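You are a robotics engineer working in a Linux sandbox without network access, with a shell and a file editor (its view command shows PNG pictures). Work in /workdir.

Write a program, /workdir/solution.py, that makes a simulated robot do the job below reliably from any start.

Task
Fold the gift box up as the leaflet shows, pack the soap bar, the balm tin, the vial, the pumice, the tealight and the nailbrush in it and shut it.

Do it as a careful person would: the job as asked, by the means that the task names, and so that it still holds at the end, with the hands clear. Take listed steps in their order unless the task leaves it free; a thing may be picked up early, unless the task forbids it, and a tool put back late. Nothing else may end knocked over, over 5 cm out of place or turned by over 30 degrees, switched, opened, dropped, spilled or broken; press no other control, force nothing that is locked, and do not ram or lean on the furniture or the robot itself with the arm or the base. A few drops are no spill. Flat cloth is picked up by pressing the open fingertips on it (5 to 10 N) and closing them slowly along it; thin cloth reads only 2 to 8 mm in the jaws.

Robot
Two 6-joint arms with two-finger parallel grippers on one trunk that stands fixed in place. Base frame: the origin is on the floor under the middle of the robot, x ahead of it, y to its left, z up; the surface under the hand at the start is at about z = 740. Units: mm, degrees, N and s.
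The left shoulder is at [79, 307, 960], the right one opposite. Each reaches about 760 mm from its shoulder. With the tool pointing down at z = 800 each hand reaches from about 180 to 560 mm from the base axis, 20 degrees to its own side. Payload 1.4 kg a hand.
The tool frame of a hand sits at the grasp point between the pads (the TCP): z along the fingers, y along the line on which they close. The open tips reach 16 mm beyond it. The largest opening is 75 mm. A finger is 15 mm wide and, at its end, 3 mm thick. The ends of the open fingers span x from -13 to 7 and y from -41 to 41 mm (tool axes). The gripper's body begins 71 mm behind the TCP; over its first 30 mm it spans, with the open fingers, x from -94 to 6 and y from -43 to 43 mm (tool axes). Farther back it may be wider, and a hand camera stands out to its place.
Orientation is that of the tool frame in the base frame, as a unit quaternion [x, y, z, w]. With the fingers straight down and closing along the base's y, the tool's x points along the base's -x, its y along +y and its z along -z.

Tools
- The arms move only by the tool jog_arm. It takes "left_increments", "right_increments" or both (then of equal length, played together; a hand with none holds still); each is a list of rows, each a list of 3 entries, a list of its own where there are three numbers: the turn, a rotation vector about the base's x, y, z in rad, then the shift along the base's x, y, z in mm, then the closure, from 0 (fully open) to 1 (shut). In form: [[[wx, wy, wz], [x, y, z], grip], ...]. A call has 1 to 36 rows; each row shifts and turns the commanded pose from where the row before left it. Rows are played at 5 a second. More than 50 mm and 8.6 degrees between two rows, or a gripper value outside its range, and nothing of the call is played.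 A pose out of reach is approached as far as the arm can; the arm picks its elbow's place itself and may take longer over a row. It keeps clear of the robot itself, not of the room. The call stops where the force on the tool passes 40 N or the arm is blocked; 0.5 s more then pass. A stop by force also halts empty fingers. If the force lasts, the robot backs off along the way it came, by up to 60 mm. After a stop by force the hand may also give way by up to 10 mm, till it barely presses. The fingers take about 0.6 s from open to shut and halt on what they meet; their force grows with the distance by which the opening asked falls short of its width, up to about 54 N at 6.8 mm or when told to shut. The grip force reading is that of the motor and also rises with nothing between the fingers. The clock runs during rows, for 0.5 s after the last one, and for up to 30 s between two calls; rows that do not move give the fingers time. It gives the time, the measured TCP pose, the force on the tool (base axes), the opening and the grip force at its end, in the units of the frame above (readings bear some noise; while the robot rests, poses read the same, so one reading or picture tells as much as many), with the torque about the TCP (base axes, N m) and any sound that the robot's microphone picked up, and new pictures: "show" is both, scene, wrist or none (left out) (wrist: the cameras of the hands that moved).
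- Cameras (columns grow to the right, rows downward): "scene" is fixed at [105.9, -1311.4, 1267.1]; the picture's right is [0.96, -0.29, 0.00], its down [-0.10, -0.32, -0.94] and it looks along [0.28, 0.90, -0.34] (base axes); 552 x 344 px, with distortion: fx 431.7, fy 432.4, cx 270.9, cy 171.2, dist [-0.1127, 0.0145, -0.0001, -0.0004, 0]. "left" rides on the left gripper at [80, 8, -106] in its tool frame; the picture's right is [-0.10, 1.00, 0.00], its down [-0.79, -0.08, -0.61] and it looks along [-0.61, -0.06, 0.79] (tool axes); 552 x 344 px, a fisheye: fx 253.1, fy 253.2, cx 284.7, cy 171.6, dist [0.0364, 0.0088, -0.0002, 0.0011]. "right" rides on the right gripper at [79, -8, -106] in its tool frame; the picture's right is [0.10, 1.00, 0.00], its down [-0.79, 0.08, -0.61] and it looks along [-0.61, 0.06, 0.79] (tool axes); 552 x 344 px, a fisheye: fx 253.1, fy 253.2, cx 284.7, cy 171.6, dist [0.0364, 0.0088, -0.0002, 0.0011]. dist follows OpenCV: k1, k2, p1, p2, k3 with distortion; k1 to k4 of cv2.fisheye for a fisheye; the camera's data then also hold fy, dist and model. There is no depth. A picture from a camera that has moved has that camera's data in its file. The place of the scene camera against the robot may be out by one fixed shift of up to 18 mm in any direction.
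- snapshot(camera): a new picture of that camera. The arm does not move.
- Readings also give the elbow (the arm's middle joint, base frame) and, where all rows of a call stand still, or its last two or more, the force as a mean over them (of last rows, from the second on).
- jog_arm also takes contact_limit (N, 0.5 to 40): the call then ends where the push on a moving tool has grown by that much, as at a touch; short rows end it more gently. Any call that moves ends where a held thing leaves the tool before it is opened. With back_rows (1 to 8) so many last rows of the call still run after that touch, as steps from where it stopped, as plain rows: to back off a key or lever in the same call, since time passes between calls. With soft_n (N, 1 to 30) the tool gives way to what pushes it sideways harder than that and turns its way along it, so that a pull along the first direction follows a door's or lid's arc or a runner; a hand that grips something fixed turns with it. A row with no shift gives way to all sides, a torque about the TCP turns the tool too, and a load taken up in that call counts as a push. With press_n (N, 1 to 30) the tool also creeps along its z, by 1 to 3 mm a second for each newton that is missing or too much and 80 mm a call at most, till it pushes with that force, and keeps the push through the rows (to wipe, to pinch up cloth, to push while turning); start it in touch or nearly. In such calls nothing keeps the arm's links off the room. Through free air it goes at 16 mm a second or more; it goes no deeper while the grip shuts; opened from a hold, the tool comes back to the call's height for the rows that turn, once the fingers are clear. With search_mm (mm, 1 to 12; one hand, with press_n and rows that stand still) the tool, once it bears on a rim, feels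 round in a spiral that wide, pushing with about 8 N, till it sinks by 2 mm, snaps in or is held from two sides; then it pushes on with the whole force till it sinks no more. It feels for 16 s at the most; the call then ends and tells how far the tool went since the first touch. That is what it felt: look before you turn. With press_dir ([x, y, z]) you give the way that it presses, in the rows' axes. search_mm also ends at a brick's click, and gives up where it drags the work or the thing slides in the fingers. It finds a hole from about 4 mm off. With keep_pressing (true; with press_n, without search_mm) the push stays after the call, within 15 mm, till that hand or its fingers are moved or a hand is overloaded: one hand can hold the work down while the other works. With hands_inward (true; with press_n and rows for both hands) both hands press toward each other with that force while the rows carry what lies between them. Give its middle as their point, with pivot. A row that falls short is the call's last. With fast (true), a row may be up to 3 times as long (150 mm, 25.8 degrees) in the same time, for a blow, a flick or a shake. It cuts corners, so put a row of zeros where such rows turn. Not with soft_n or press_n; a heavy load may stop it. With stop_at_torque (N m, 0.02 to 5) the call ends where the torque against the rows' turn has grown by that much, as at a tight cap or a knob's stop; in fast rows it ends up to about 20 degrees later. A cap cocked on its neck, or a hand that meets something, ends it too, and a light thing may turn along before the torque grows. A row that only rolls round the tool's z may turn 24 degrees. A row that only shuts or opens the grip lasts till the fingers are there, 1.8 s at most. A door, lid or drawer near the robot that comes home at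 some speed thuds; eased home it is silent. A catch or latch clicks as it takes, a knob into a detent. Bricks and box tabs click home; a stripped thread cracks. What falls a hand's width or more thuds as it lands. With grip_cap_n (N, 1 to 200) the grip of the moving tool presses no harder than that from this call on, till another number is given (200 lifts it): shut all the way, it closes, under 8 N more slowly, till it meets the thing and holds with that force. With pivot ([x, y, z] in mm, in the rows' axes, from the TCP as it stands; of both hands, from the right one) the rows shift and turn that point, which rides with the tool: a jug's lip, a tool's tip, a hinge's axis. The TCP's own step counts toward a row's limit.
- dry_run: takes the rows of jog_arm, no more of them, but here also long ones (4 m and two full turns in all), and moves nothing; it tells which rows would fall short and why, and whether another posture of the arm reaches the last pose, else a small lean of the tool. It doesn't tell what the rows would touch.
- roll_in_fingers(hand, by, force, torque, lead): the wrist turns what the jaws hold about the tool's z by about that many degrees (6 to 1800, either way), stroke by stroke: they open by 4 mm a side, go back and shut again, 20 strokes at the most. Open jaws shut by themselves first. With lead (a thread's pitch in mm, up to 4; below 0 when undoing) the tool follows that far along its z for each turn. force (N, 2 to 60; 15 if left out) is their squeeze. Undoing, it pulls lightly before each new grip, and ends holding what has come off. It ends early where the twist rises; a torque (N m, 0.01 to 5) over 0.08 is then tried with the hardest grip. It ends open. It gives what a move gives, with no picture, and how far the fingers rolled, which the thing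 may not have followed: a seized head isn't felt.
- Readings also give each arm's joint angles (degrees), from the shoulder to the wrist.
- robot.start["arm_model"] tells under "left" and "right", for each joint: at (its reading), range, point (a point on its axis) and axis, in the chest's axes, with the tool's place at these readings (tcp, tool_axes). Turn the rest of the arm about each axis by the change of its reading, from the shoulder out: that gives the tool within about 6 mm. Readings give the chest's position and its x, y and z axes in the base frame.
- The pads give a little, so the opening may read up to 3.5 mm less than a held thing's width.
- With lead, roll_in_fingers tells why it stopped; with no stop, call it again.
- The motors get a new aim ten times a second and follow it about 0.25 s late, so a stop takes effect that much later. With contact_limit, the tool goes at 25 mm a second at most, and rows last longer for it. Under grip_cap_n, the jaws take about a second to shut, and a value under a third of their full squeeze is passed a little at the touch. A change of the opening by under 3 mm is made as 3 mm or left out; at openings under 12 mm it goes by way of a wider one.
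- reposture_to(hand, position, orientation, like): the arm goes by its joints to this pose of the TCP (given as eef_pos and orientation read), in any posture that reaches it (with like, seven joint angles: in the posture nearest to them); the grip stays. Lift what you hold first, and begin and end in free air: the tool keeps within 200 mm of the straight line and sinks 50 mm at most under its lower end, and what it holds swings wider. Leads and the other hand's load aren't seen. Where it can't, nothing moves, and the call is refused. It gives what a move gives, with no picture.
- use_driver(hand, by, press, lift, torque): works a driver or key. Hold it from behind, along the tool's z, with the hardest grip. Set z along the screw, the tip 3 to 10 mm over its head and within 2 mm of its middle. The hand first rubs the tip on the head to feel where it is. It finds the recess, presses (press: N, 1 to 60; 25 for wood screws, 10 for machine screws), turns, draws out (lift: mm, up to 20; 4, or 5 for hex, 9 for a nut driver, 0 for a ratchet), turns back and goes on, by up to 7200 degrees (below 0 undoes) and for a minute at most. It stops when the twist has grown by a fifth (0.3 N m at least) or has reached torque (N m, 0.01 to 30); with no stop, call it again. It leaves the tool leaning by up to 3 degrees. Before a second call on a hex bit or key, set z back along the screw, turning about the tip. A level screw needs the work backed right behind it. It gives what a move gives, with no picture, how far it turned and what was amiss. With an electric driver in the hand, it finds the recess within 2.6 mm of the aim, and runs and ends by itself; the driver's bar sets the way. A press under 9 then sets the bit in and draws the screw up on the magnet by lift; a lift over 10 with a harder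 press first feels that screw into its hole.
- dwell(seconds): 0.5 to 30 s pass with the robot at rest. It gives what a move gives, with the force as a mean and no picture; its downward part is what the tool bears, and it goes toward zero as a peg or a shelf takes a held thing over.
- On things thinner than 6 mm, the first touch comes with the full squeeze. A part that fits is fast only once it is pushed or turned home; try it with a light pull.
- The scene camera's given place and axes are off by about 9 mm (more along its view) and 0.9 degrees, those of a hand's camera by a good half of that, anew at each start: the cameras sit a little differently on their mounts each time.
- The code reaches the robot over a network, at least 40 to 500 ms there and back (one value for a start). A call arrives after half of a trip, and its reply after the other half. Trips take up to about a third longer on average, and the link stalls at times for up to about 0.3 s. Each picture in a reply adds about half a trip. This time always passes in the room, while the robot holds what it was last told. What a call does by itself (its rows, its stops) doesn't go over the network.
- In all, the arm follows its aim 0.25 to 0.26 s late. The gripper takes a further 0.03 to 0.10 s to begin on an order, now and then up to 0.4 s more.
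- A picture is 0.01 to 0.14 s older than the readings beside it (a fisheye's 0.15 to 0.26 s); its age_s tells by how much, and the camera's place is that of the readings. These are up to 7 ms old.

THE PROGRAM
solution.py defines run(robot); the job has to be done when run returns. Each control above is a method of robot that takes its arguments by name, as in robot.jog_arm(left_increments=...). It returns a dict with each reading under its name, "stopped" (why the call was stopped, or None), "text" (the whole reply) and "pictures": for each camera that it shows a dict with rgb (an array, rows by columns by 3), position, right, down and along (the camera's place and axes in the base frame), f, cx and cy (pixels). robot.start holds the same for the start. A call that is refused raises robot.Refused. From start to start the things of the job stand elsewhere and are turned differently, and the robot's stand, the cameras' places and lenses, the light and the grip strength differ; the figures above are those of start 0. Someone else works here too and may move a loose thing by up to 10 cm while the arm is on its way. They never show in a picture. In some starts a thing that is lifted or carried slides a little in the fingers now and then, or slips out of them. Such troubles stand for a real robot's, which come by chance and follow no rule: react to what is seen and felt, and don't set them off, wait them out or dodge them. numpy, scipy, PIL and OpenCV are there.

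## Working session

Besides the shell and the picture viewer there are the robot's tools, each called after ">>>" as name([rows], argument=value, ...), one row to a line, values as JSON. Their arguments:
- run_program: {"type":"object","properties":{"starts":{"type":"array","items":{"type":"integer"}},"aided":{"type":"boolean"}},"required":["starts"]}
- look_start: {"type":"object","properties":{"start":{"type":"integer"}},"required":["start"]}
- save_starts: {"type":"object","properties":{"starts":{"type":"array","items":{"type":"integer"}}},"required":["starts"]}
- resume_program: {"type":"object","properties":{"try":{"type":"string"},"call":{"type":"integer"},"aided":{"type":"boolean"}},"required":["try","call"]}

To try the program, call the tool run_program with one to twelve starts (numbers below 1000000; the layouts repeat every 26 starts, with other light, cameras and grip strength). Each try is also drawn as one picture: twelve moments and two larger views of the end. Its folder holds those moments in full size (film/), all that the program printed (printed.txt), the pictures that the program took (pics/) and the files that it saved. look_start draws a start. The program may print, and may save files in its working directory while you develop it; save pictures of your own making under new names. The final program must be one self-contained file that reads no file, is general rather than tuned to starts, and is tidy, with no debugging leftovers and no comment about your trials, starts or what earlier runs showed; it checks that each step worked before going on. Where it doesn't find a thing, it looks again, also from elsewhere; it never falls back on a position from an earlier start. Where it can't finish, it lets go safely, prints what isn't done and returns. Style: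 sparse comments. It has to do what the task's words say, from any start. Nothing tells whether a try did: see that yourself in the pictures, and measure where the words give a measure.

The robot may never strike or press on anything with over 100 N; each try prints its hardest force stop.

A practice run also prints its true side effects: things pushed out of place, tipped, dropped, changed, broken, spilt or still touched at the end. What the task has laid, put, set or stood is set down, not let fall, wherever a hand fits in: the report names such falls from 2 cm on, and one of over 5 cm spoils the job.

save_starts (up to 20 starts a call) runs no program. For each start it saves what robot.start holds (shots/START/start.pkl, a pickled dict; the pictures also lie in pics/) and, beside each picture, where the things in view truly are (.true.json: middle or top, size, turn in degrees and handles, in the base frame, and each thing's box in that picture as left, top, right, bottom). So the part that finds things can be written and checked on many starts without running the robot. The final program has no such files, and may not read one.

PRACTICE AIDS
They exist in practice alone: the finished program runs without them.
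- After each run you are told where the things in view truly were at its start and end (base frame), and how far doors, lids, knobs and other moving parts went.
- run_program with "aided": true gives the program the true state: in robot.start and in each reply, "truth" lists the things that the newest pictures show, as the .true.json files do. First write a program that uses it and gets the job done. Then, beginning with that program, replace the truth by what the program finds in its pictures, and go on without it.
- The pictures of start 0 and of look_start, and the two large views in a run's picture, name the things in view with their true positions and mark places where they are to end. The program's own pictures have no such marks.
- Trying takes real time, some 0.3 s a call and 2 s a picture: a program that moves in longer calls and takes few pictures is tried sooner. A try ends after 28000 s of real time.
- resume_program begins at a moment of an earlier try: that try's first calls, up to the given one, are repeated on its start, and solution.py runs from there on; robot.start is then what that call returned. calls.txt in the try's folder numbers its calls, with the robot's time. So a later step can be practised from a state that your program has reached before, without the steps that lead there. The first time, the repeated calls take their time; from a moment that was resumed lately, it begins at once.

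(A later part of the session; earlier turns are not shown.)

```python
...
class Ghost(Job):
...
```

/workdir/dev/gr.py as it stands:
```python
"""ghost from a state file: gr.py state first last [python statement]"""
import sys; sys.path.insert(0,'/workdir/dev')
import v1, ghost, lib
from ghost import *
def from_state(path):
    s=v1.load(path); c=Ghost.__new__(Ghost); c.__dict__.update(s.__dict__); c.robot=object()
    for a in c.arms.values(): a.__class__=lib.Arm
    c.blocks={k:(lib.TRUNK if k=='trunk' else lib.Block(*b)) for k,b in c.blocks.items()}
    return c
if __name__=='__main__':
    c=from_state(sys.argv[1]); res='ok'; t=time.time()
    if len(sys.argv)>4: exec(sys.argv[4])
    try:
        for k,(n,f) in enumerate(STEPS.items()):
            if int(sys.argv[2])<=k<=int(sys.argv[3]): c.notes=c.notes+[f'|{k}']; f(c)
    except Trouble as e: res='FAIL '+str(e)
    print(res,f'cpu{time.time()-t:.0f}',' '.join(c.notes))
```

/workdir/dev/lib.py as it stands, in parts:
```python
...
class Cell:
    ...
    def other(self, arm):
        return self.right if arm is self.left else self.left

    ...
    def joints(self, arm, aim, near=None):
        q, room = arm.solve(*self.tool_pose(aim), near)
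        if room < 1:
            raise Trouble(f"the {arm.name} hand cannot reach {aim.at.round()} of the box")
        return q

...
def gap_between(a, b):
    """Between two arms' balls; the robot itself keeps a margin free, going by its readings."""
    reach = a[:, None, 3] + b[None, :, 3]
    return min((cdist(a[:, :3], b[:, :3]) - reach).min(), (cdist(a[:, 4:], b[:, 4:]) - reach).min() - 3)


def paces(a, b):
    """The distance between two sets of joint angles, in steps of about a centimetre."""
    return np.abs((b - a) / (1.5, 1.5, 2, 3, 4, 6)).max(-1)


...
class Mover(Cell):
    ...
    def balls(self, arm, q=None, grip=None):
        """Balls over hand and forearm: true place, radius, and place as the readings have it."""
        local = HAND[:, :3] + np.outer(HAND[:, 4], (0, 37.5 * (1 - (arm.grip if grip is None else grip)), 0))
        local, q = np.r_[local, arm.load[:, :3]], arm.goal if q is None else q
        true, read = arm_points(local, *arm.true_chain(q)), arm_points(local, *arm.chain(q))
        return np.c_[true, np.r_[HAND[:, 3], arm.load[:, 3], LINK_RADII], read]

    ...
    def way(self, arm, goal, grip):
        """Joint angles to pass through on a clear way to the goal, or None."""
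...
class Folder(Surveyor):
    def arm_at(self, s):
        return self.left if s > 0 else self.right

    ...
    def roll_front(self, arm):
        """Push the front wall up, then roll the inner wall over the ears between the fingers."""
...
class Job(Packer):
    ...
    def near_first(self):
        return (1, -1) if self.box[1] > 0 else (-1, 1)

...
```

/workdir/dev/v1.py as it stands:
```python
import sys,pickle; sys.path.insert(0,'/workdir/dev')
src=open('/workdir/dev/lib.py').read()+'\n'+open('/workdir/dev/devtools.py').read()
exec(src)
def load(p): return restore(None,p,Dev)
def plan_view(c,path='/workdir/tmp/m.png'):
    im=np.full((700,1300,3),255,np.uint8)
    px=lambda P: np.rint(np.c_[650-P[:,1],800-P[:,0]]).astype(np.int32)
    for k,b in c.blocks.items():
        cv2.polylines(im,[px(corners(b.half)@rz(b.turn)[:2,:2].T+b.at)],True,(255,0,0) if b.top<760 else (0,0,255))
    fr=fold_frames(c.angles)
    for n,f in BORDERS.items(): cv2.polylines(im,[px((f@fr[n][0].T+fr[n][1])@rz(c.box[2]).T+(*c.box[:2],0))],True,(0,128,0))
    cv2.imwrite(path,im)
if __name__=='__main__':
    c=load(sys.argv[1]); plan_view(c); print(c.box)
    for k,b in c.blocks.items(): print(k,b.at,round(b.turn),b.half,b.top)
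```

```bash
cd /workdir && cat > dev/t53.py <<'EOF'
import sys,glob,re; sys.path.insert(0,'/workdir/dev')
from gr import *
np.set_printoptions(precision=1,suppress=True,linewidth=200)
def load_takes(p):
    out=[]
    with open(p,'rb') as f:
        while True:
            try: out.append(pickle.load(f))
            except EOFError: return out
for run in sys.argv[1:]:
    c=from_state(run+'/03.state')
    tr=Ghost.travel
    def travel(self,arm,goal,grip=None,alone=False,**o):
        if self.robot and self.angles['inner']==90 and alone:
            q=self.joints(arm,goal); ob=self.balls(self.other(arm))
            path=[arm.goal]+self.way(arm,q,goal.grip)
            print(run[-8:],arm.name,'goal',goal.at,q,'gaps',np.array([gap_between(self.balls(arm,a+(b-a)*t,1.0),ob) for a,b in zip(path,path[1:]) for t in np.linspace(0,1,int(paces(a,b)/2)+2)[1:]])[-14:], self.taken[-1])
        return tr(self,arm,goal,grip,alone,**o)
    c.travel=lambda *a,**k: travel(c,*a,**k)
    c.robot=object()
    try: Job.roll_front(c,c.arm_at(c.near_first()[0]))
    except Trouble as e: print(e)
EOF
OMP_NUM_THREADS=1 python dev/t53.py runs/078_start*; grep -h "pinched w" -A1 runs/078_start*/log.txt | grep -v "^--" | cut -c1-140 | head -30
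```

```text
start312 left goal [-71.5  80.   92. ] [ 29.8  21.7 116.6  29.4  66.6  52.2] gaps [ 84.3  90.7  96.1 100.1 104.2 108.5 113.3  97.2  82.7  68.4  50.   33.2  19.8  11.9] ('left', np.float64(80.0), np.float64(25.0), np.float64(25.0))
start315 right goal [-71.5 -80.   92. ] [ 23.1  16.3 124.8  28.5  65.   51.3] gaps [ 51.3  60.4  70.6  80.4  91.4 103.3 108.   99.3  82.9  66.8  51.4  37.4  26.1  19.8] ('right', np.float64(80.0), np.float64(25.0), np.float64(25.0))
start317 left goal [-71.5  80.   92. ] [ 22.3  18.9 123.8  23.6  56.5  23.8] gaps [ 71.7  89.8 110.9 132.2 151.6 128.3 106.1  85.4  64.2  44.6  28.4  19.5  13.4  13.4] ('left', np.float64(80.0), np.float64(0.0), np.float64(35.0))
start319 left goal [-71.5  80.   92. ] [ 32.9  12.4 124.1  30.5  79.2  57.4] gaps [40.6 29.4 20.9 16.1 15.7 19.2 20.9 17.1 15.  15.6 18.8 18.8] ('left', np.float64(80.0), np.float64(25.0), np.float64(15.0))
start320 left goal [-71.5  80.   92. ] [ 30.   19.7 120.3  27.7  68.4  57. ] gaps [ 75.3  81.6  88.4  93.6  98.  102.4 107.2  92.2  78.6  62.2  45.   30.   19.5  14.2] ('left', np.float64(80.0), np.float64(25.0), np.float64(25.0))
start321 left goal [-71.5  80.   92. ] [ 33.4  28.6 106.8  37.8  69.7  50.8] gaps [ 74.9  88.9 101.  114.8 129.9 145.7 161.1 128.   96.2  67.3  42.2  18.5  11.6  11.6] ('left', np.float64(80.0), np.float64(25.0), np.float64(25.0))
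start325 right goal [-71.5 -80.   92. ] [ 21.2  20.6 124.1  20.2  58.3  48.4] gaps [ 68.5  81.1  92.7 103.8 116.1 129.3 141.5 113.2  86.3  60.8  38.9  21.5  14.3  14.3] ('right', np.float64(80.0), np.float64(25.0), np.float64(35.0))
start328 left goal [-71.5  80.   92. ] [ 33.1  18.2 116.   35.3  78.3  35.2] gaps [ 96.5 115.5 136.7 159.  134.5 110.9  88.5  67.7  49.5  35.7  25.   17.4  15.3  15.3] ('left', np.float64(80.0), np.float64(0.0), np.float64(15.0))
start329 left goal [-71.5  80.   92. ] [ 34.2  23.4 107.7  46.3  82.1  37.8] gaps [ 90.2 110.9 133.5 155.2 130.3 106.3  83.4  62.1  43.2  29.   18.8  11.7  10.1  10.1] ('left', np.float64(80.0), np.float64(0.0), np.float64(5.0))
start330 left goal [-71.5  80.   92. ] [ 21.2  17.3 128.3  18.7  56.4  49.2] gaps [ 84.3  94.7 106.  118.2 131.  144.2 117.7  92.5  69.   47.4  29.7  18.1  16.1  16.1] ('left', np.float64(80.0), np.float64(25.0), np.float64(35.0))
start334 left goal [-71.5  80.   92. ] [ 24.3  16.7 126.   18.3  60.1  27. ] gaps [ 69.1  84.8 104.5 126.4 148.3 124.4 100.4  77.   55.4  36.2  22.4  15.1  11.2  11.2] ('left', np.float64(80.0), np.float64(0.0), np.float64(35.0))
start336 left goal [-71.5  80.   92. ] [ 36.9  25.8 105.5  37.5  74.7  36.6] gaps [34.9 28.6 26.8 29.2 23.4 21.  23.3 25.7 25.7] ('left', np.float64(80.0), np.float64(0.0), np.float64(15.0))
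pinched w8.7 t563 c246 r tip[-66,-57,9] lag[8,2,2] P[-0.3,0.1,-1.4] w8.7 front=90 inner=110 top=70
pressed t574 c251 l tip[-73,83,53] lag[-2,3,1] P[0.3,-1.2,-15.2] w0.0 box[382.0,-43.0,-6.0] z743.0 tilt1 inner=108 top=72
pinched w8.4 t604 c249 l tip[-72,58,2] lag[1,-1,-5] P[-0.6,-0.2,2.5] w8.4 front=90 inner=110
pressed t620 c257 r tip[-71,-83,53] lag[0,-3,1] P[-0.1,1.6,-15.9] w0.0 box[379.0,3.0,-2.0] fearR=90
pinched w8.9 t584 c269 r tip[-68,-60,3] lag[5,-1,-4] P[-1.1,0.5,2.6] w8.9 box[381.0,-7.0,-1.0] inner=105 top=75
   joints [22.9, 15.7, 0.0, 115.1, 20.2, 58.0, 25.9] [50.1, 36.7, 0.0, 108.7, 32.2, 91.2, -39.4] 0.0 8.9
pinched w0.0 t646 c299 r tip[-69,-61,2] lag[5,-2,-5] P[-1.3,0.5,3.1] w0.0 
TROUBLE the right hand does not feel the doubled wall between its fingers t646 c299 
pinched w0.0 t699 c324 r tip[-66,-57,3] lag[8,2,-4] P[-1.8,0.5,2.6] w0.0 
TROUBLE the right hand does not feel the doubled wall between its fingers t699 c324 
pinched w0.0 t794 c366 r tip[-66,-51,4] lag[7,1,-5] P[-1.1,0.1,3.0] w0.0 
TROUBLE the right hand does not feel the doubled wall between its fingers t794 c366 
pinched w8.7 t610 c246 r tip[-70,-53,6] lag[3,-1,-3] P[-0.7,-0.2,2.5] w8.7 box[369.0,-2.0,2.0] front=90 inner=110 top=71
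pressed t624 c253 l tip[-73,84,51] lag[-2,4,-1] P[-0.4,-1.3,-20.5] w0.0 box[368.0,-2.0,1.0] 
pinched w8.7 t591 c255 r tip[-74,-59,4] lag[-1,0,-3] P[-0.3,0.1,2.2] w8.7 inner=111
pressed t605 c262 l tip[-72,82,54] lag[-1,2,2] P[0.0,-1.4,-16.3] w0.0 box[374.0,-35.0,0.0] 
pinched w8.8 t606 c255 r tip[-71,-59,2] lag[2,0,-5] P[-0.2,-0.0,3.8] w8.8 box[370.0,-74.0,-8.0] inner=110 top=70
pressed t620 c263 l tip[-73,83,54] lag[-1,3,2] P[-0.0,-1.7,-15.8] w0.0 box[369.0,-74.0,-8.0] 
pinched w8.6 t597 c249 l tip[-73,59,3] lag[1,0,-4] P[-0.4,-0.2,1.9] w8.6 inner=108 top=72 sideL=89
pressed t609 c254 r tip[-75,-81,53] lag[-3,-1,1] P[0.0,2.2,-13.2] w0.0 fearR=90
pinched w8.5 t618 c264 r tip[-70,-53,4] lag[3,-1,-4] P[-0.8,-0.0,2.8] w8.5 front=90 inner=110
pressed t629 c269 l tip[-73,84,51] lag[-2,4,-1] P[0.0,-0.4,-19.5] w0.0 box[378.0,-4.0,0.0] 
pinched w8.6 t623 c254 r tip[-73,-54,5] lag[0,-2,-3] P[-0.1,-0.1,1.6] w8.6 front=90 inner=110 top=70
pressed t635 c260 l tip[-72,82,51] lag[-1,2,-1] P[-0.1,-0.3,-20.1] w0.0 
pinched w8.8 t594 c258 r tip[-69,-59,2] lag[4,-0,-5] P[-1.4,0.3,3.3] w8.8 box[382.0,-10.0,-1.0] front=90 inner=110 top=70
pressed t609 c266 l tip[-73,81,54] lag[-1,1,2] P[0.2,-1.9,-13.3] w0.0 box[381.0,-11.0,-2.0] 
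pinched w8.6 t604 c256 r tip[-73,-58,4] lag[1,1,-3] P[-0.5,0.2,1.7] w8.6 inner=110
pressed t618 c264 l tip[-73,82,51] lag[-2,2,-1] P[0.3,-1.0,-13.3] w0.0 
pinched w8.7 t652 c247 r tip[-69,-53,6] lag[4,-1,-3] P[-1.0,-0.0,2.7] w8.7 box[389.0,-55.0,-1.0] inner=110
pressed t662 c252 l tip[-74,83,52] lag[-2,3,0] P[0.2,-0.5,-20.3] w0.0 box[388.0,-56.0,-1.0] top=72
```

```bash
cd /workdir && grep -h "heard" runs/07*/log.txt | sed 's/>> [0-9]* //' | sort | uniq -c | sort -rn | head; grep -n "balls(self.other\|balls(other\|balls(arm, grip" src/*.py
```

```text
     22    heard: click, click
src/f_moves.py:232:        others, known = self.balls(self.other(arm)), {}
src/f_moves.py:267:        if not alone and not other.exit and gap_between(self.balls(arm, goal, grip), self.balls(other)) < 20:
src/g_look.py:85:        view = self.choose(arm, views, aims, enough=20, avoid=self.balls(other) if other.exit else None)
src/h_fold.py:226:        others = self.balls(self.other(arm))
src/h_fold.py:330:        down = aims(*self.choose(other, options, aims, enough=10, avoid=self.balls(arm, grip=closure(20))))
```

```bash
cd /workdir; ls; wc -l src/*.py; cat src/h_fold.py
```

```text
dev
pics
runs
shots
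solution.py
src
start0
tmp
   110 src/a_geom.py
   120 src/b_arm.py
    78 src/c_box.py
   248 src/d_see.py
   183 src/e_cell.py
   390 src/f_moves.py
   150 src/g_look.py
   182 src/g_survey.py
   548 src/h_fold.py
   139 src/i_pack.py
   120 src/j_job.py
    12 src/z_run.py
  2280 total


# ---------------------------------------------------------------- folding

TAG = {1: "L", -1: "R"}
SIDE = 49.4


def grasp(name, u, v, way, flip):
    """A grip on a panel by its faces: the fingertips at the flat place (u, v), pointing along the heading way."""
    z, y = vec(cos(way), sin(way), 0), vec(0, 0, flip)
    return name, vec(u, v, CARD / 2), np.array([np.cross(y, z), y, z]).T


def upright_grasp(name, s, u, w, lean, facing=1):
    """A grip from above on a side or an ear, w over the table, leaning toward +u, the slanted edge facing +u or -u."""
    return grasp(name + TAG[s], u, s * (104.9 + w), -s * (90 + lean), -s * facing)


def gripping(hold, shape, back=0.0, grip=None):
    name, at, R = hold
    Q, t = fold_frames(shape)[name]
    return Aim(Q @ (at - back * R[:, 2]) + t, Q @ R, TIP, grip, shape=shape)


def carried(aim, Q, about, shift=(0, 0, 0)):
    return aim._replace(at=Q @ (aim.at - about) + about + shift, R=Q @ aim.R)


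def prying(s, u, e, a, along=0, across=0, out=0, up=0):
    """A fingertip's corner on a side's edge at the angle a, the hand rocked toward +u (e = 1) or -u as the edge rises."""
    roll, yaw, lean = (np.interp(a, (0, 2.5, 4.5, 7), turns) for turns in ((-2, 8, 16, 23), (5, 5, -1, -1), (8, 8, 14, 18)))
    ray, normal = vec(0, s * cos(a), sin(a)), vec(0, -s * sin(a), cos(a))
    return Aim(vec(u, s * 106.4, 0.5 + up) + (SIDE + out) * ray, rx(-s * lean) @ rz(s * e * yaw) @ ry(e * roll) @ DOWN,
               vec(7.5 * e - 0.5, s * 25, 16), closure(50), across * normal - along * ray)


def springs_to(held):
    """Where a crease comes to rest after it was held at an angle."""
    return max(0.0, 0.62 * held - 5.5)


class Folder(Surveyor):
    def arm_at(self, s):
        return self.left if s > 0 else self.right

    def shape(self, **angles):
        return {**self.angles, **angles}

    def pry(self, arm, u, e):
        """Lift a flat side's edge with one corner of a fingertip, rocking the tip so that its other corner stays low."""
        def rocked(*step, **more):
            return prying(arm.side, u, e, *step, **more)

        def braced(aims, step, **options):
            drags = [self.pressing._replace(push=self.pressing.push - 0.3 * aim.push * (1, 1, 0)) for aim in aims]
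            self.together({arm: aims, self.holder: drags}, step, **options)

        self.move(arm, [rocked(0, out=6, up=h) for h in (16, 5)], 14, rest=1)
        self.settle(arm)
        self.move(arm, [rocked(0, 0, -0.5, out=6), rocked(0, 1, -1), rocked(0, 3, -2), rocked(0, 5, -1.5)], 3, rest=1)
        self.tell("squeezed", arm, rocked(0).point)
        for stage in (((1, 5, -0.7), (2.5, 5.5, 0), (4.5, 6.5, 0.7)), ((7, 7, 2.3), (10, 7, 4.2)), ((15, 7, 4.8), (25, 7, 5), (38, 6.5, 5))):
            aims = [rocked(*step) for step in stage]
            braced(aims, 2, rest=1)
            self.tell("pried", arm, aims[-1].point)
            if arm.side * self.lag(arm, aims[-1])[1] < -14:
                braced([rocked(stage[-1][0], out=-10, up=16), rocked(0, out=8, up=30)], 8)
                return False
        braced([rocked(26, 2, 1), rocked(20, out=8), rocked(20, out=12, up=8)], 6)
        return True

    def fold_side(self, s):
        """Pry a side up a little, get a finger under it and swing it well past upright."""
        arm, name, out = self.arm_at(s), "side" + TAG[s], vec(0, s, 0)

        def finger(r, a=0, up=0, along=0, across=0):
            R, ray, normal = tool(0, lean, s * 12), out * cos(a) + UP * sin(a), UP * cos(a) - out * sin(a)
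            return Aim(vec(u, s * 106.4, 0.5 + up) + r * ray, R, low_corner(R, s * 25), closure(50), across * normal - along * ray)

        def swing(a, force):
            return finger(38, a, across=force)._replace(shape=self.shape(**{name: a}))

        def rocking(u, e):
            return [prying(s, u, e, 0, out=8, up=62), prying(s, u, e, 0, 5), prying(s, u, e, 10, 7, 4), prying(s, u, e, 38, 7, 5)]

        def outline(option):
            nonlocal lean
            lean = option
            return rocking(u, e) + [swing(90, 3), swing(165, 9)]

        u, e = self.choose(arm, by_cost(((20, 0, -20, -40, -55), 0, 1), ((-1, 1), -1, 8)), rocking, enough=10)
        lean, = self.prepare(arm, by_cost((range(-45, 16, 5), 10 * e, 1)), outline, [(u, -s * 28), (u, -s * 45)], 18)
        self.note(arm, (0, (u, e), None))
        if self.angles[name] < 13 and not any(self.pry(arm, u + shift, e) for shift in (0, 4, -4, 0)):
            raise Trouble("the finger slips off the side's edge")
        self.move(arm, [finger(SIDE + 6, up=h) for h in (14, 1)], 8)
        self.move(arm, [finger(SIDE, a, -14, 7 - a / 10, 4.2) for a in np.linspace(21, 70, 7)], 7)
        self.tell("up", arm, swing(0, 0).point)
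        self.move(arm, [swing(a, a / 18) for a in range(75, 166, 15)], 10)
        self.wait(6)
        self.tell("over", arm)
        bent = np.linalg.norm(arm.pushing(swing(0, 0).point)) > 7
        self.move(arm, [swing(a, f) for a, f in ((145, 2), (120, 0), (95, 0), (75, 0))] + [finger(15, up=68)], 16)
        if bent:
            self.angles.update({name: 90, "fear" + TAG[s]: -18, "bear" + TAG[s]: -18})

    def astride(self, hold, shape, width, back=0.0):
        """The grip for a shape, opened and shifted so that the panel as it stands is midway between the fingers."""
        (name, at, R), aim = hold, gripping(hold, shape, back, closure(width))
        Q, t = fold_frames(self.angles)[name]
        across = [(Q @ (at + R @ (x, 0, -h)) + t - aim.at) @ aim.R[:, 1] for x, h in ((7, 0), (-8, 0), (7, 24), (-32, 24))]
        return aim._replace(at=aim.at + aim.R[:, 1] * (max(across) + min(across)) / 2)

    def take_hold(self, holds, shape, width=60, back=42):
        """Grip panels {arm: grasp}, which brings them to the shape."""
        for arm, hold in holds.items():
            self.travel(arm, self.astride(hold, shape, width, back), alone=bool(self.other(arm).exit), rest=0)
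        self.together({arm: [self.astride(hold, shape, width)] for arm, hold in holds.items()}, 10, rest=1)
        self.settle(*holds, within=3)
        self.together({arm: [self.astride(hold, shape, 24), gripping(hold, shape, grip=closure(14)), gripping(hold, shape, grip=SHUT)]
                       for arm, hold in holds.items()}, 5, rest=2)
        for arm, hold in holds.items():
            arm.hold = gripping(hold, shape)
            arm.exit = [self.astride(hold, shape, 45), self.astride(hold, shape, 45, back)]
        for arm, hold in holds.items():
            self.tell("hold " + hold[0], arm)
            self.expect(arm, 0.8, 13, "the card")

    def hold_sides(self, arms, options, moves=lambda: ()):
        """Grip each arm's own side by the first option (u, lean, ...) that lets it carry the box through moves(...)."""
        shape = self.shape(sideL=88, sideR=88)

        def room(arm, u, lean, *rest):
            hold = upright_grasp("side", arm.side, u, 18, lean)
            aim = gripping(hold, shape, grip=SHUT)
            aims = [self.astride(hold, shape, 60, 42), aim] + [carried(aim, *move)._replace(shape=FLAT) for move in moves(*rest)]
            ears = self.gap_to_box(self.fingers(aim, closure(45)), shape, ("floor", hold[0]))
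            return min(12, ears + 2, self.rate(arm, aims, least=2)[0])

        best = -np.inf, None
        for option in options:
            best = max(best, (min(room(arm, *option) for arm in arms), option), key=lambda b: b[0])
            if best[0] >= 12:
                break
        self.note(arms[0], (max(best[0], -99), best[1], None))
        self.need(arms[0], best[0])
        self.leave(*arms)
        self.take_hold({arm: upright_grasp("side", arm.side, best[1][0], 18, best[1][1]) for arm in arms}, shape)
        self.angles.update({"side" + TAG[arm.side]: 89.0 for arm in arms})
        return best[1][2:]

    def box_gap(self, box):
        """How far the box at a place keeps from all else on the table."""
        P = rim_points(fold_frames(self.angles), RIM[::2])[0] @ rz(box[2]).T + (*box[:2], TABLE)
        balls = np.c_[P, np.zeros(len(P))]
        lying = [block for block in self.blocks.values() if block is not TRUNK and not self.in_tray(vec(*block.at, TABLE))]
        return min(gap_to_blocks(balls, lying), gap_to_blocks(balls[P[:, 2] > TABLE + 10], [TRUNK]), P[:, 0].min() - 110)

    def box_way(self, goal):
        """Places to slide the box through to a goal, or None."""
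        least = min(5, self.box_gap(self.box) - 1)
        for *shift, part in by_cost(((-30, -15, 0), 0, 1), ((-30, -15, 0, 15, 30), 0, 1), ((0, 0.5, 1), 0.5, 20)):
            via = np.r_[(self.box + goal)[:2] / 2 + shift, self.box[2] + part * (goal - self.box)[2]]
            way = [*np.linspace(self.box, via, 5)[1:], *np.linspace(via, goal, 5)[1:]]
            if all(self.box_gap(box) > least for box in way):
                return way

    def slide_box(self, way):
        moves = [(rz(box[2] - self.box[2]), np.zeros(3), self.to_box(vec(*box[:2], TABLE))[0]) for box in way]
        arms = list(self.arms.values())
        self.hold_sides(arms, by_cost(((-20, 0), 0, 0.5), ((-40, -25, -10, 5), -10, 1)), lambda: moves[1::2])
        self.together({arm: [carried(arm.hold, *move) for move in moves] for arm in arms}, 8, rest=2)
        self.box = way[-1]
        self.settle(*arms)
        self.leave(*arms)

    def make_room(self, x, steps, enough, slack):
        """Slide the box toward x ahead, in the middle, till one of the steps has room; gives that step and whether the box moved."""
        def cost(box):
            return np.linalg.norm((box - (x, 0, 0)) * (1, 0.4, 2))

        grid = by_cost((x + np.arange(-40, 41, 5), x, 1), (range(-180, 181, 10), 0, 0.4), (range(-20, 21, 5), 0, 2))
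        free = (box for box in grid if self.box_gap(box) > 6 and self.box_way(box))
        first, tried, best = next(free, self.box), [], (-np.inf, None, None)
        for box in chain([self.box] if cost(self.box) < cost(first) + slack else [], [first], free, [self.box]):
            if len(tried) < 12 and all(np.abs((box - other) / (9, 25, 4)).max() > 1 for other in tried) or box is self.box:
                tried.append(box)
                for step in steps:
                    best = max(best, (self.rehearse(step, box), box, step), key=lambda b: b[0])
                    self.tell(f"rehearsed {box} {best[0]:.0f}")
                    if best[0] >= enough:
                        break
            if best[0] >= enough or len(tried) >= 12:
                break
        room, box, step = best
        if step is None:
            raise Trouble("there is no place on the table where the hands have room")
        moved = box is not self.box
        if moved:
            self.slide_box(self.box_way(box))
        return step, moved

    def tilt(self, e):
        """With both sides in the hands, rock the tray over its front (e = -1) or back crease, so the table bends that wall."""
        def move(a, ahead):
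            return ry(e * a), vec(e * 76.6, 0, CARD / 2), vec(np.interp(a, (5, 50), (0, ahead)), 0, 0)

        if e < 0:
            options = by_cost(((-15, 0, 15), 0, 0.2), ((0, 10, 20), 10, 0.3), ((55, 65, 70, 75), 75, 2), ((40, 70, 100), 40, 0.1))
        else:
            options = by_cost(((-15, 0, 15), 0, 0.2), ((-45, -35, -25), -30, 0.3), ((32, 36, 40, 44), 42, 2), ((0,), 0, 0))
        arms = list(self.arms.values())
        top, ahead = self.hold_sides(arms, options, lambda top, ahead: [move(a, ahead) for a in np.linspace(0, top, 4)[1:]])
        angles = np.linspace(0, top, 7)
        self.together({arm: [carried(arm.hold, *move(a, ahead))._replace(push=-1.5 * UP) for a in angles[1:]] for arm in arms}, 5)
        self.wait(5)
        self.tell("tilted", self.right)
        self.together({arm: [carried(arm.hold, *move(a, ahead)) for a in angles[-2::-1]] for arm in arms}, 6, rest=2)
        self.angles["front" if e < 0 else "back"] = springs_to(top)
        self.leave(*arms)

    def fold_ear(self, s, e, most, end):
        """Turn an ear in by strokes of the wrist, far enough that it springs back to the angle end."""
        arm, name = self.arm_at(s), ("fear" if e < 0 else "bear")
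        others = self.balls(self.other(arm))

        def shape(a):
            return self.shape(**{name + TAG[s]: a, "side" + TAG[s]: 88})

        def hold(facing, lean):
            return upright_grasp(name, s, e * (73.2 + (32 if facing == e else 46)), 32, e * lean, facing)

        def opening(a):
            return 50 if a > 70 else 65

        def stroke(facing, lean):
            """The first and last angle in reach."""
            g, start = hold(facing, lean), self.angles[name + TAG[s]]

            def fits(a, *backs):
                aims = [self.astride(g, shape(a), opening(a), back) for back in backs] + [gripping(g, shape(a), grip=SHUT)]
                return self.rate(arm, aims, others, least=4)[0] > 4

            first = last = next((a for a in start + np.arange(0, 31, 5) if fits(a, 32, 0)), None)
            while last is not None and last < most and fits(min(most, last + 5)):
                last = min(most, last + 5)
            return (-1 if first is None else last - 0.1 * abs(lean) - 0.1 * (first - start)), first, last, facing, lean

        for _ in range(3):
            score, first, last, *option = max(stroke(facing, lean) for facing in (e, -e) for lean in (0, -12, 12))
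            self.note(arm, (score, (first or 0, last or 0, *option), None))
            if score < self.angles[name + TAG[s]] + 20:
                break
            g = hold(*option)
            self.take_hold({arm: g}, shape(first), opening(first), 32)
            self.tell("ear", arm)
            self.move(arm, [gripping(g, shape(a)) for a in np.linspace(first, last, 2 + int((last - first) / 12))[1:]], 6)
            self.wait(5 if last > most - 8 else 2)
            self.tell("held", arm)
            self.expect(arm, 0.8, 6, "the ear")
            rest = max(first, min(end, springs_to(last) + 6))
            self.move(arm, [gripping(g, shape(a)) for a in np.linspace(last, rest, 6)[1:]], 6)
            self.angles[name + TAG[s]] = min(end, springs_to(last))
            arm.exit = [self.astride(g, shape(rest), 32, back) for back in (0, 32)]
            self.leave(arm)
            self.tell("off")
            if last > most - 8:
                return
        raise Trouble("an ear is out of reach")

    def roll_front(self, arm):
        """Push the front wall up, then roll the inner wall over the ears between the fingers."""
        def axes(lean_u, lean_v):
            R = tool(-90 * arm.side, lean_u, arm.side * lean_v)
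            return R, np.sign(R[0, 1])
< truncated lines 299-312 >
...self.shape(front=90, top=top, inner=a - top)
            Q, t = fold_frames(shape)["inner"]
            u, _, w = Q @ vec(-166, 0, 0) + t - (np.interp(a, (80, 100), (3, 0)), 0, 0)
            return jaws(np.interp(a, (30, 75), (-82, -89)), u, w, f * vec(max(0, Q[0, 2]), 0, Q[2, 2]), *option)._replace(shape=shape)

        start = self.angles["front"]

        def outline(*option):
            outside = raising(start, 0, *option, gap=8)
            return [outside._replace(at=outside.at + 25 * UP), outside, raising(60, 3, *option),
                    rolling(10, 5, *option), rolling(90, 7, *option), rolling(170, 7, *option)]

        options = by_cost((arm.side * vec(20, 40, 59), 50 * arm.side, 0.2), ((-10, 0, 10, 22), -10, 1), ((0, 12), 0, 1))
        option = self.prepare(arm, options, outline, [(20, -arm.side * 45), (45, -arm.side * 60)], 18)
        self.move(arm, outline(*option)[1:2] + [raising(start, 0, *option)], 8)
        self.move(arm, [raising(a, 3.5 - a / 60, *option) for a in np.linspace(start + 5, 90, 7)], 7, rest=2)
        self.tell("front up", arm)
        self.move(arm, [rolling(a, 4.5, *option) for a in range(15, 106, 15)], 5)
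        self.tell("rolling", arm, rolling(105, 0, *option).point)
        self.insist(arm, [jaws(outer, -35, w, -f * UP, *option) for outer, w, f in ((-87, 32, 7), (-81, 19, 8), (-78.5, 8, 8), (-78.5, 8, 2))], 5, rest=1)
        self.tell(f"rolled w{arm.width:.1f}", arm)
        for inner in (-46, -58):
            self.insist(arm, [jaws(-78.3, inner, 7, -2 * UP, *option)], 3, rest=2)
            self.tell(f"closing w{arm.width:.1f}", arm)
        pinch = jaws(-73.3, -73.3, 7, 0 * UP, *option)
        self.insist(arm, [pinch], 3, rest=3)
        self.tell(f"pinched w{arm.width:.1f}", arm)
        self.expect(arm, 5.5, 12, "the doubled wall")
        self.angles.update(front=90, top=90, inner=90, sideL=90, sideR=90, fearL=90, fearR=90)
        self.lock_front(arm, pinch._replace(point=pinch.point * (1, 0, 1)))

    def lock_front(self, arm, pinch):
        """While one hand pinches the rolled wall, the other presses it down till its tabs click into the floor."""
        other, clicks = self.other(arm), self.clicks

        def aims(v, yaw, lean):
            R, at = tool(other.side * yaw, 0, other.side * lean), vec(-71.5, other.side * v, 52)
            return [Aim(at + 40 * UP, R, TIP, SHUT), Aim(at + 7 * UP, R), Aim(at, R, push=-3 * UP), Aim(at, R, push=-20 * UP)]

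        options = by_cost(((40, 60, 80), 60, 0.3), ((-50, -25, 0, 25, 50), 0, 0.4), ((5, 15, 25, 35), 10, 0.8))
        down = aims(*self.choose(other, options, aims, enough=10, avoid=self.balls(arm, grip=closure(20))))
        self.travel(other, down[0], alone=True)
        self.move(other, down[1:2], 10, rest=1)
        self.settle(other)
        self.move(other, down[2:], 4, rest=1)
        self.tell("pressed", other)
        for grip, cap in ((SHUT, 7), (closure(16), 7), (SHUT, 25), (SHUT, 7), (closure(16), 7), (SHUT, 200), (SHUT, 7)):
            if self.robot and self.clicks > clicks and cap > 7:
                break
            self.insist(arm, [pinch._replace(grip=grip)], 3, rest=5, grip_cap_n=cap)
            self.tell(f"eased w{arm.width:.1f}", other)
        self.move(arm, [pinch._replace(grip=closure(36))], rest=2, grip_cap_n=200)
        self.tell("open", other)
        self.move(other, down[2::-1], 8)
        if self.robot and self.clicks == clicks:
            raise Trouble("the front wall's tabs do not click")
        self.move(arm, [pinch._replace(at=pinch.at + 60 * UP, grip=None)], 14)

    def hold_wall(self, arm, avoid, shapes, force=5):
        """Grip the front wall or the hand's own side, clear of the other arm's sweep, and bear down on it."""
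        def hold(wall, along, lean):
            if wall:
                return upright_grasp("side", arm.side, along, 20, -lean)
            name, at, R = grasp("front", -76.6 - 20, -arm.side * along, -arm.side * lean, arm.side)
            return name, at + (0, 0, 3.3), R

        def aims(*option):
            g = hold(*option)
            fingers = self.fingers(gripping(g, self.angles), closure(45))
            held = ("floor", g[0]) if option[0] else ("floor", "front", "top", "inner", "fearL", "fearR")
            clear = min(self.gap_to_box(fingers, shape, held) for shape in shapes) > 6
            return [gripping(g, self.angles, 44 / cos(option[2]), closure(45)), gripping(g, self.angles, 0, SHUT)] if clear else []

        options = by_cost(((0, 1), 1, 5), ((-75, -60, -45, -30, -15), -45, 0.3), ((0, 15, 30, 45, 55), 15, 0.6))
        best = max(((min(room, 14), -k, o) for k, o in enumerate(options)
                    for room in [self.rate(arm, aims(*o), avoid, shapes, 2)[0]]), key=lambda b: b[:2])
        self.note(arm, (best[0], best[2], None))
        self.need(arm, best[0])
        self.take_hold({arm: hold(*best[2])}, self.angles, 45, 44 / cos(best[2][2]))
        self.move(arm, [arm.hold._replace(push=-force * UP)])
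        arm.exit.insert(0, arm.hold)

    def raise_lid(self, arm):
        """Slip the fingers under a wing from the side and swing the back wall and the lid up."""
        s, name = arm.side, "wing" + TAG[arm.side]

        def push(a, f, yaw, lean_u, lean_v, out=0):
            lid = np.interp(a, (0, 98, 135), (0, 8, 45))
            shape, R = self.shape(back=a - lid, lid=lid), tool(s * yaw, lean_u, s * lean_v)
            Q, t = fold_frames(shape)[name]
            at = Q @ vec(205, s * 126, 0) + t
            X = (at + FINGER_SKIN @ R.T - t) @ Q
            at = at - Q[:, 2] * X[outside(name, X[:, :2]) < 0, 2].max() + (0, s * out, 0)
            return Aim(np.maximum(at, (0, -np.inf, 5)), R, TIP, SHUT, f * (Q[:, 2] - vec(0, s * max(0, cos(a)), 0)), shape)

        start = self.angles["back"] + self.angles["lid"]

        def outline(*pose):
            under = push(start - 5, 0, *pose, out=28)
            return [under._replace(at=under.at + (0, s * 12, 50), shape=None), under._replace(shape=None),
                    *[push(a, 1.5, *pose) for a in (start, 60, 90, 126)]]

        pose = self.choose(arm, by_cost((range(-60, 41, 20), 0, 0.3), ((-15, 0, 15), 0, 1), ((35, 45, 55), 45, 1)), outline)
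        aims = outline(*pose)
        self.note(arm, (self.rate(arm, aims)[0], pose, None))
        self.leave(arm)
        self.travel(arm, aims[0])
        self.hold_wall(self.other(arm), self.rate(arm, aims)[1], [aim.shape for aim in aims[2:]])
        self.move(arm, [aims[1]._replace(at=aims[1].at + 12 * UP)], 12, rest=1)
        self.settle(arm)
        self.move(arm, [aims[1], push(start - 5, 0, *pose)], 4)
        self.tell("under", arm)
        self.move(arm, [push(a, 2.5, *pose) for a in np.linspace(start + 10, 126, 10)], 9)
        self.wait(10)
        self.tell("lid", arm)
        self.move(arm, [push(a, 0, *pose) for a in (110, 90, 70, 50)] + [push(50, 0, *pose, out=45)], 14)
        self.angles.update(back=44, lid=12)
        self.tell("off")

    def hooking(self, hold, depth, shape):
        """Come down astride a panel of the leaning lid, draw it up to the shape with the rear finger, and grip it."""
        end, aims = gripping(hold, shape, grip=SHUT), []
        for t in np.linspace(0, 1, 5):
            now = gripping(hold, {n: a + t * (shape[n] - a) for n, a in self.angles.items()})
            width, at = 66 - 42 * t, now.at + depth * (end.R - now.R)[:, 2]
            aims.append(now._replace(at=at, R=end.R, point=TIP + (0, np.sign(end.R[0, 1]) * width / 2, 0), grip=closure(width)))
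        behind = aims[0]._replace(at=aims[0].at + (21, 0, 0))
        return [behind._replace(at=behind.at + (depth + 22) * UP), behind, *aims[1:], end._replace(grip=closure(14)), end]

    def turn_lid_panel(self, arm, options, make, enough):
        """Grip a wing or the flap and carry it through shapes, while the other hand holds the tray."""
        def outline(*option):
            hold, depth, shapes = make(*option)
            return self.hooking(hold, depth, shapes[0]) + [gripping(hold, shape, grip=SHUT) for shape in shapes[1:]]

        option = self.choose(arm, options, outline, enough=enough)
        (hold, depth, shapes), aims = make(*option), outline(*option)
        self.note(arm, (self.rate(arm, aims)[0], option, None))
        self.leave(self.other(arm))
        self.travel(arm, aims[0])
        self.hold_wall(self.other(arm), self.rate(arm, aims)[1], [shapes[0], shapes[-1]])
        self.move(arm, aims[1:2], 10, rest=1)
        self.tell("behind", arm, aims[1].point)
        self.move(arm, aims[2:6], 8, rest=1)
        self.tell("drawn", arm, aims[5].point)
        self.move(arm, aims[6:8], 8, rest=2)
        self.tell("caught", arm)
        self.expect(arm, 0.8, 6, "the card")
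        self.move(arm, aims[8:], 6)
        self.wait(5)
        self.tell("held", arm)
        self.expect(arm, 0.8, 6, "the card")
        name = hold[0]
        self.angles[name] = springs_to(shapes[-1][name])
        loose = {**shapes[-1], name: self.angles[name] + 4}
        self.move(arm, [gripping(hold, {**loose, name: a}) for a in np.linspace(shapes[-1][name], loose[name], 5)[1:]], 6)
        self.move(arm, [gripping(hold, loose, grip=closure(24))], rest=2)
        end = gripping(hold, self.angles)._replace(R=gripping(hold, loose).R)
        arm.exit = [end._replace(grip=closure(34)), end._replace(at=end.at - 45 * end.R[:, 2])]
        self.leave(arm)
        self.tell("off")

    def fold_wing(self, s):
        name = "wing" + TAG[s]

        def make(tilt, lid):
            shapes = [self.shape(**{name: a}, back=80, lid=lid, flap=min(0, 140 - a)) for a in np.linspace(0, 149, 9)]
            return grasp(name, 234, s * 130, 180 + s * tilt, -s), 18, shapes

        self.turn_lid_panel(self.arm_at(s), by_cost(((32, 40, 48), 40, 1), ((10, 20, 30), 15, 0.5)), make, 9)

    def bend_flap(self, arm):
        def make(top, v, tilt, flip, first, last):
            path = np.linspace((min(85, first - 18), max(18, first - 85), 0), (last - 8, 8, top), 9)
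            shapes = [self.shape(back=back, lid=lid, flap=flap) for back, lid, flap in path]
            return grasp("flap", 284, arm.side * v, 180 + arm.side * tilt, flip), 26, shapes

        self.turn_lid_panel(arm, by_cost(((115, 125, 135), 135, 3), ((0, 35), 35, 0.1), ((-15, 0, 15), 0, 0.3), ((-1, 1), 0, 0),
                                         ((95, 105, 115), 105, 0.4), ((38, 48, 58), 52, 0.6)), make, 20)

    def shut_lid(self, arm):
        """Draw the lid over with one finger, pinch the flap in with the other, and press the lid home."""
        sprung, start, s = self.angles, min(165, self.angles["back"] + self.angles["lid"]), arm.side
        upright = start + 1, min(157, start + 1.22 * (90 - sprung["back"]))

        def push(a, f, v, slant, width=60, gap=0, slope=None, steeper=0):
            back = np.interp(a, (start, max(upright)), (sprung["back"], 90))
            shape = self.shape(back=back, lid=a - back)
            Q, t = fold_frames(shape)["lid"]
            slope = slope or np.interp(a, (60, 90, 103, 142, 157, 170), (62, 52, 40, 38, 66, 53)) + steeper
            R = ry(slope) @ rz(-s * slant * np.interp(a, (142, 157), (1, 0))) @ np.array([(0, s, 0), (0, 0, s), (1, 0, 0)]).T
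            over = np.interp(a, (103, 142), (16, 23))
            point, u = (vec(-0.5, s * width / 2, 16 - over), 270.5) if a < 142 else (vec(-0.5, s * width / 2, 16), 270.5 - over)
            down = np.interp(a, (start, start + 30, start + 45), (0.5, 1, 3)) * np.interp(a, (120, 150), (1, 0)) * (gap == 0)
            at = Q @ vec(u, s * v, 0) + t + R @ (0, s * min(8, gap), min(0, 8 - gap))
            return Aim(at, R, point, closure(width), f * Q[:, 2] - down * Q[:, 0], shape)

        held = np.linspace(start, np.clip(start + 40, 105, 125), 7) if start < 120 else [start]
        free = [a for a in (112, 122, 132, 142, 150, 157) if a > held[-1] + 3]
        tuck = max(start, 157)

        def outline(*option):
            return [push(start, 0, *option, gap=60), *[push(a, 2, *option) for a in (*held, *free[-3::2])],
                    push(169, 3, *option, 20), push(180, 15, *option, slope=86)]

        def above(aim):
            return self.lag(arm, aim)[2]

        def tucked(steeper):
            """The pinch takes only with the flap's edge at the front finger's tip; a steeper hand lifts that tip."""
            def pinch(a, f, width=18):
                return push(a, f, *option, width, steeper=steeper)

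            self.move(arm, [pinch(tuck, 1.5, 60)], 5, rest=2)
            self.tell("over", arm, pinch(tuck, 1.5, 60).point)
            if above(pinch(tuck, 1.5, 60)) > 14:
                raise Trouble("a wing catches on a side")
            self.insist(arm, [pinch(tuck, 1.5, 34)._replace(push=vec(0.5, 0, -1.5)), pinch(tuck, 1.5)], 4, rest=3, grip_cap_n=25)
            self.tell("pinched", arm, pinch(tuck, 1.5).point)
            if arm.width < 27 or not self.robot:
                self.insist(arm, [pinch(163, 2), pinch(169, 2)], 4, rest=2)
                self.tell("low", arm, pinch(169, 2).point)
                if above(pinch(169, 2)) < (12 if arm.width > 18.9 else 6):
                    return True
                self.insist(arm, [pinch(tuck - 4, 1)], 5)
            self.insist(arm, [pinch(tuck, 1.5, 60)], 5, rest=2)

        option = self.choose(arm, by_cost(((15, 30, 45), 35, 0.3), ((0, 15, 30), 15, 0.5)), outline)
        aims = outline(*option)
        self.note(arm, (self.rate(arm, aims)[0], option, None))
        self.travel(arm, aims[0])
        if len(held) > 1:
            self.hold_wall(self.other(arm), self.rate(arm, aims[:len(held) + 1])[1], [aims[1].shape, aims[len(held)].shape])
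        self.move(arm, [push(start, 0, *option, gap=8)], 9)
        self.move(arm, [push(start, 0, *option)], 4, rest=1)
        self.tell("on", arm, aims[1].point)
        self.move(arm, [push(a, min(1.5, (a - start) / 15), *option) for a in held], 7, rest=1)
        self.tell("drawn", arm, aims[len(held)].point)
        try:
            self.angles = aims[len(held)].shape
            self.park(self.other(arm))
        finally:
            self.angles = sprung
        self.move(arm, [push(a, 1.8, *option) for a in free[:-1]], 5)
        if not any(map(tucked, (0, 7, 13))):
            raise Trouble("the flap catches on the front wall")
        for a, f, width, slope in ((170, 2.5, 34, 72), (171, 2.5, 60, 86), (176, 3, 60, 86), (180, 5, 60, 86), (180, 14, 60, 86)):
            aim = push(a, f, *option, width, slope=slope)
            self.insist(arm, [aim], 5, rest=2, grip_cap_n=200)
            self.tell(f"{a} {f} {above(aim):.0f}", arm, aim.point)
            if above(aim) > 12:
                raise Trouble("the lid does not go down")
        self.wait(12)
        self.move(arm, [push(180, 0, *option, gap=h, slope=86) for h in (0, 20, 70)], 5)
        self.angles = self.shape(back=90, lid=90)
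        self.tell("off", arm, aim.point)

    def tell(self, *a):
        pass
```

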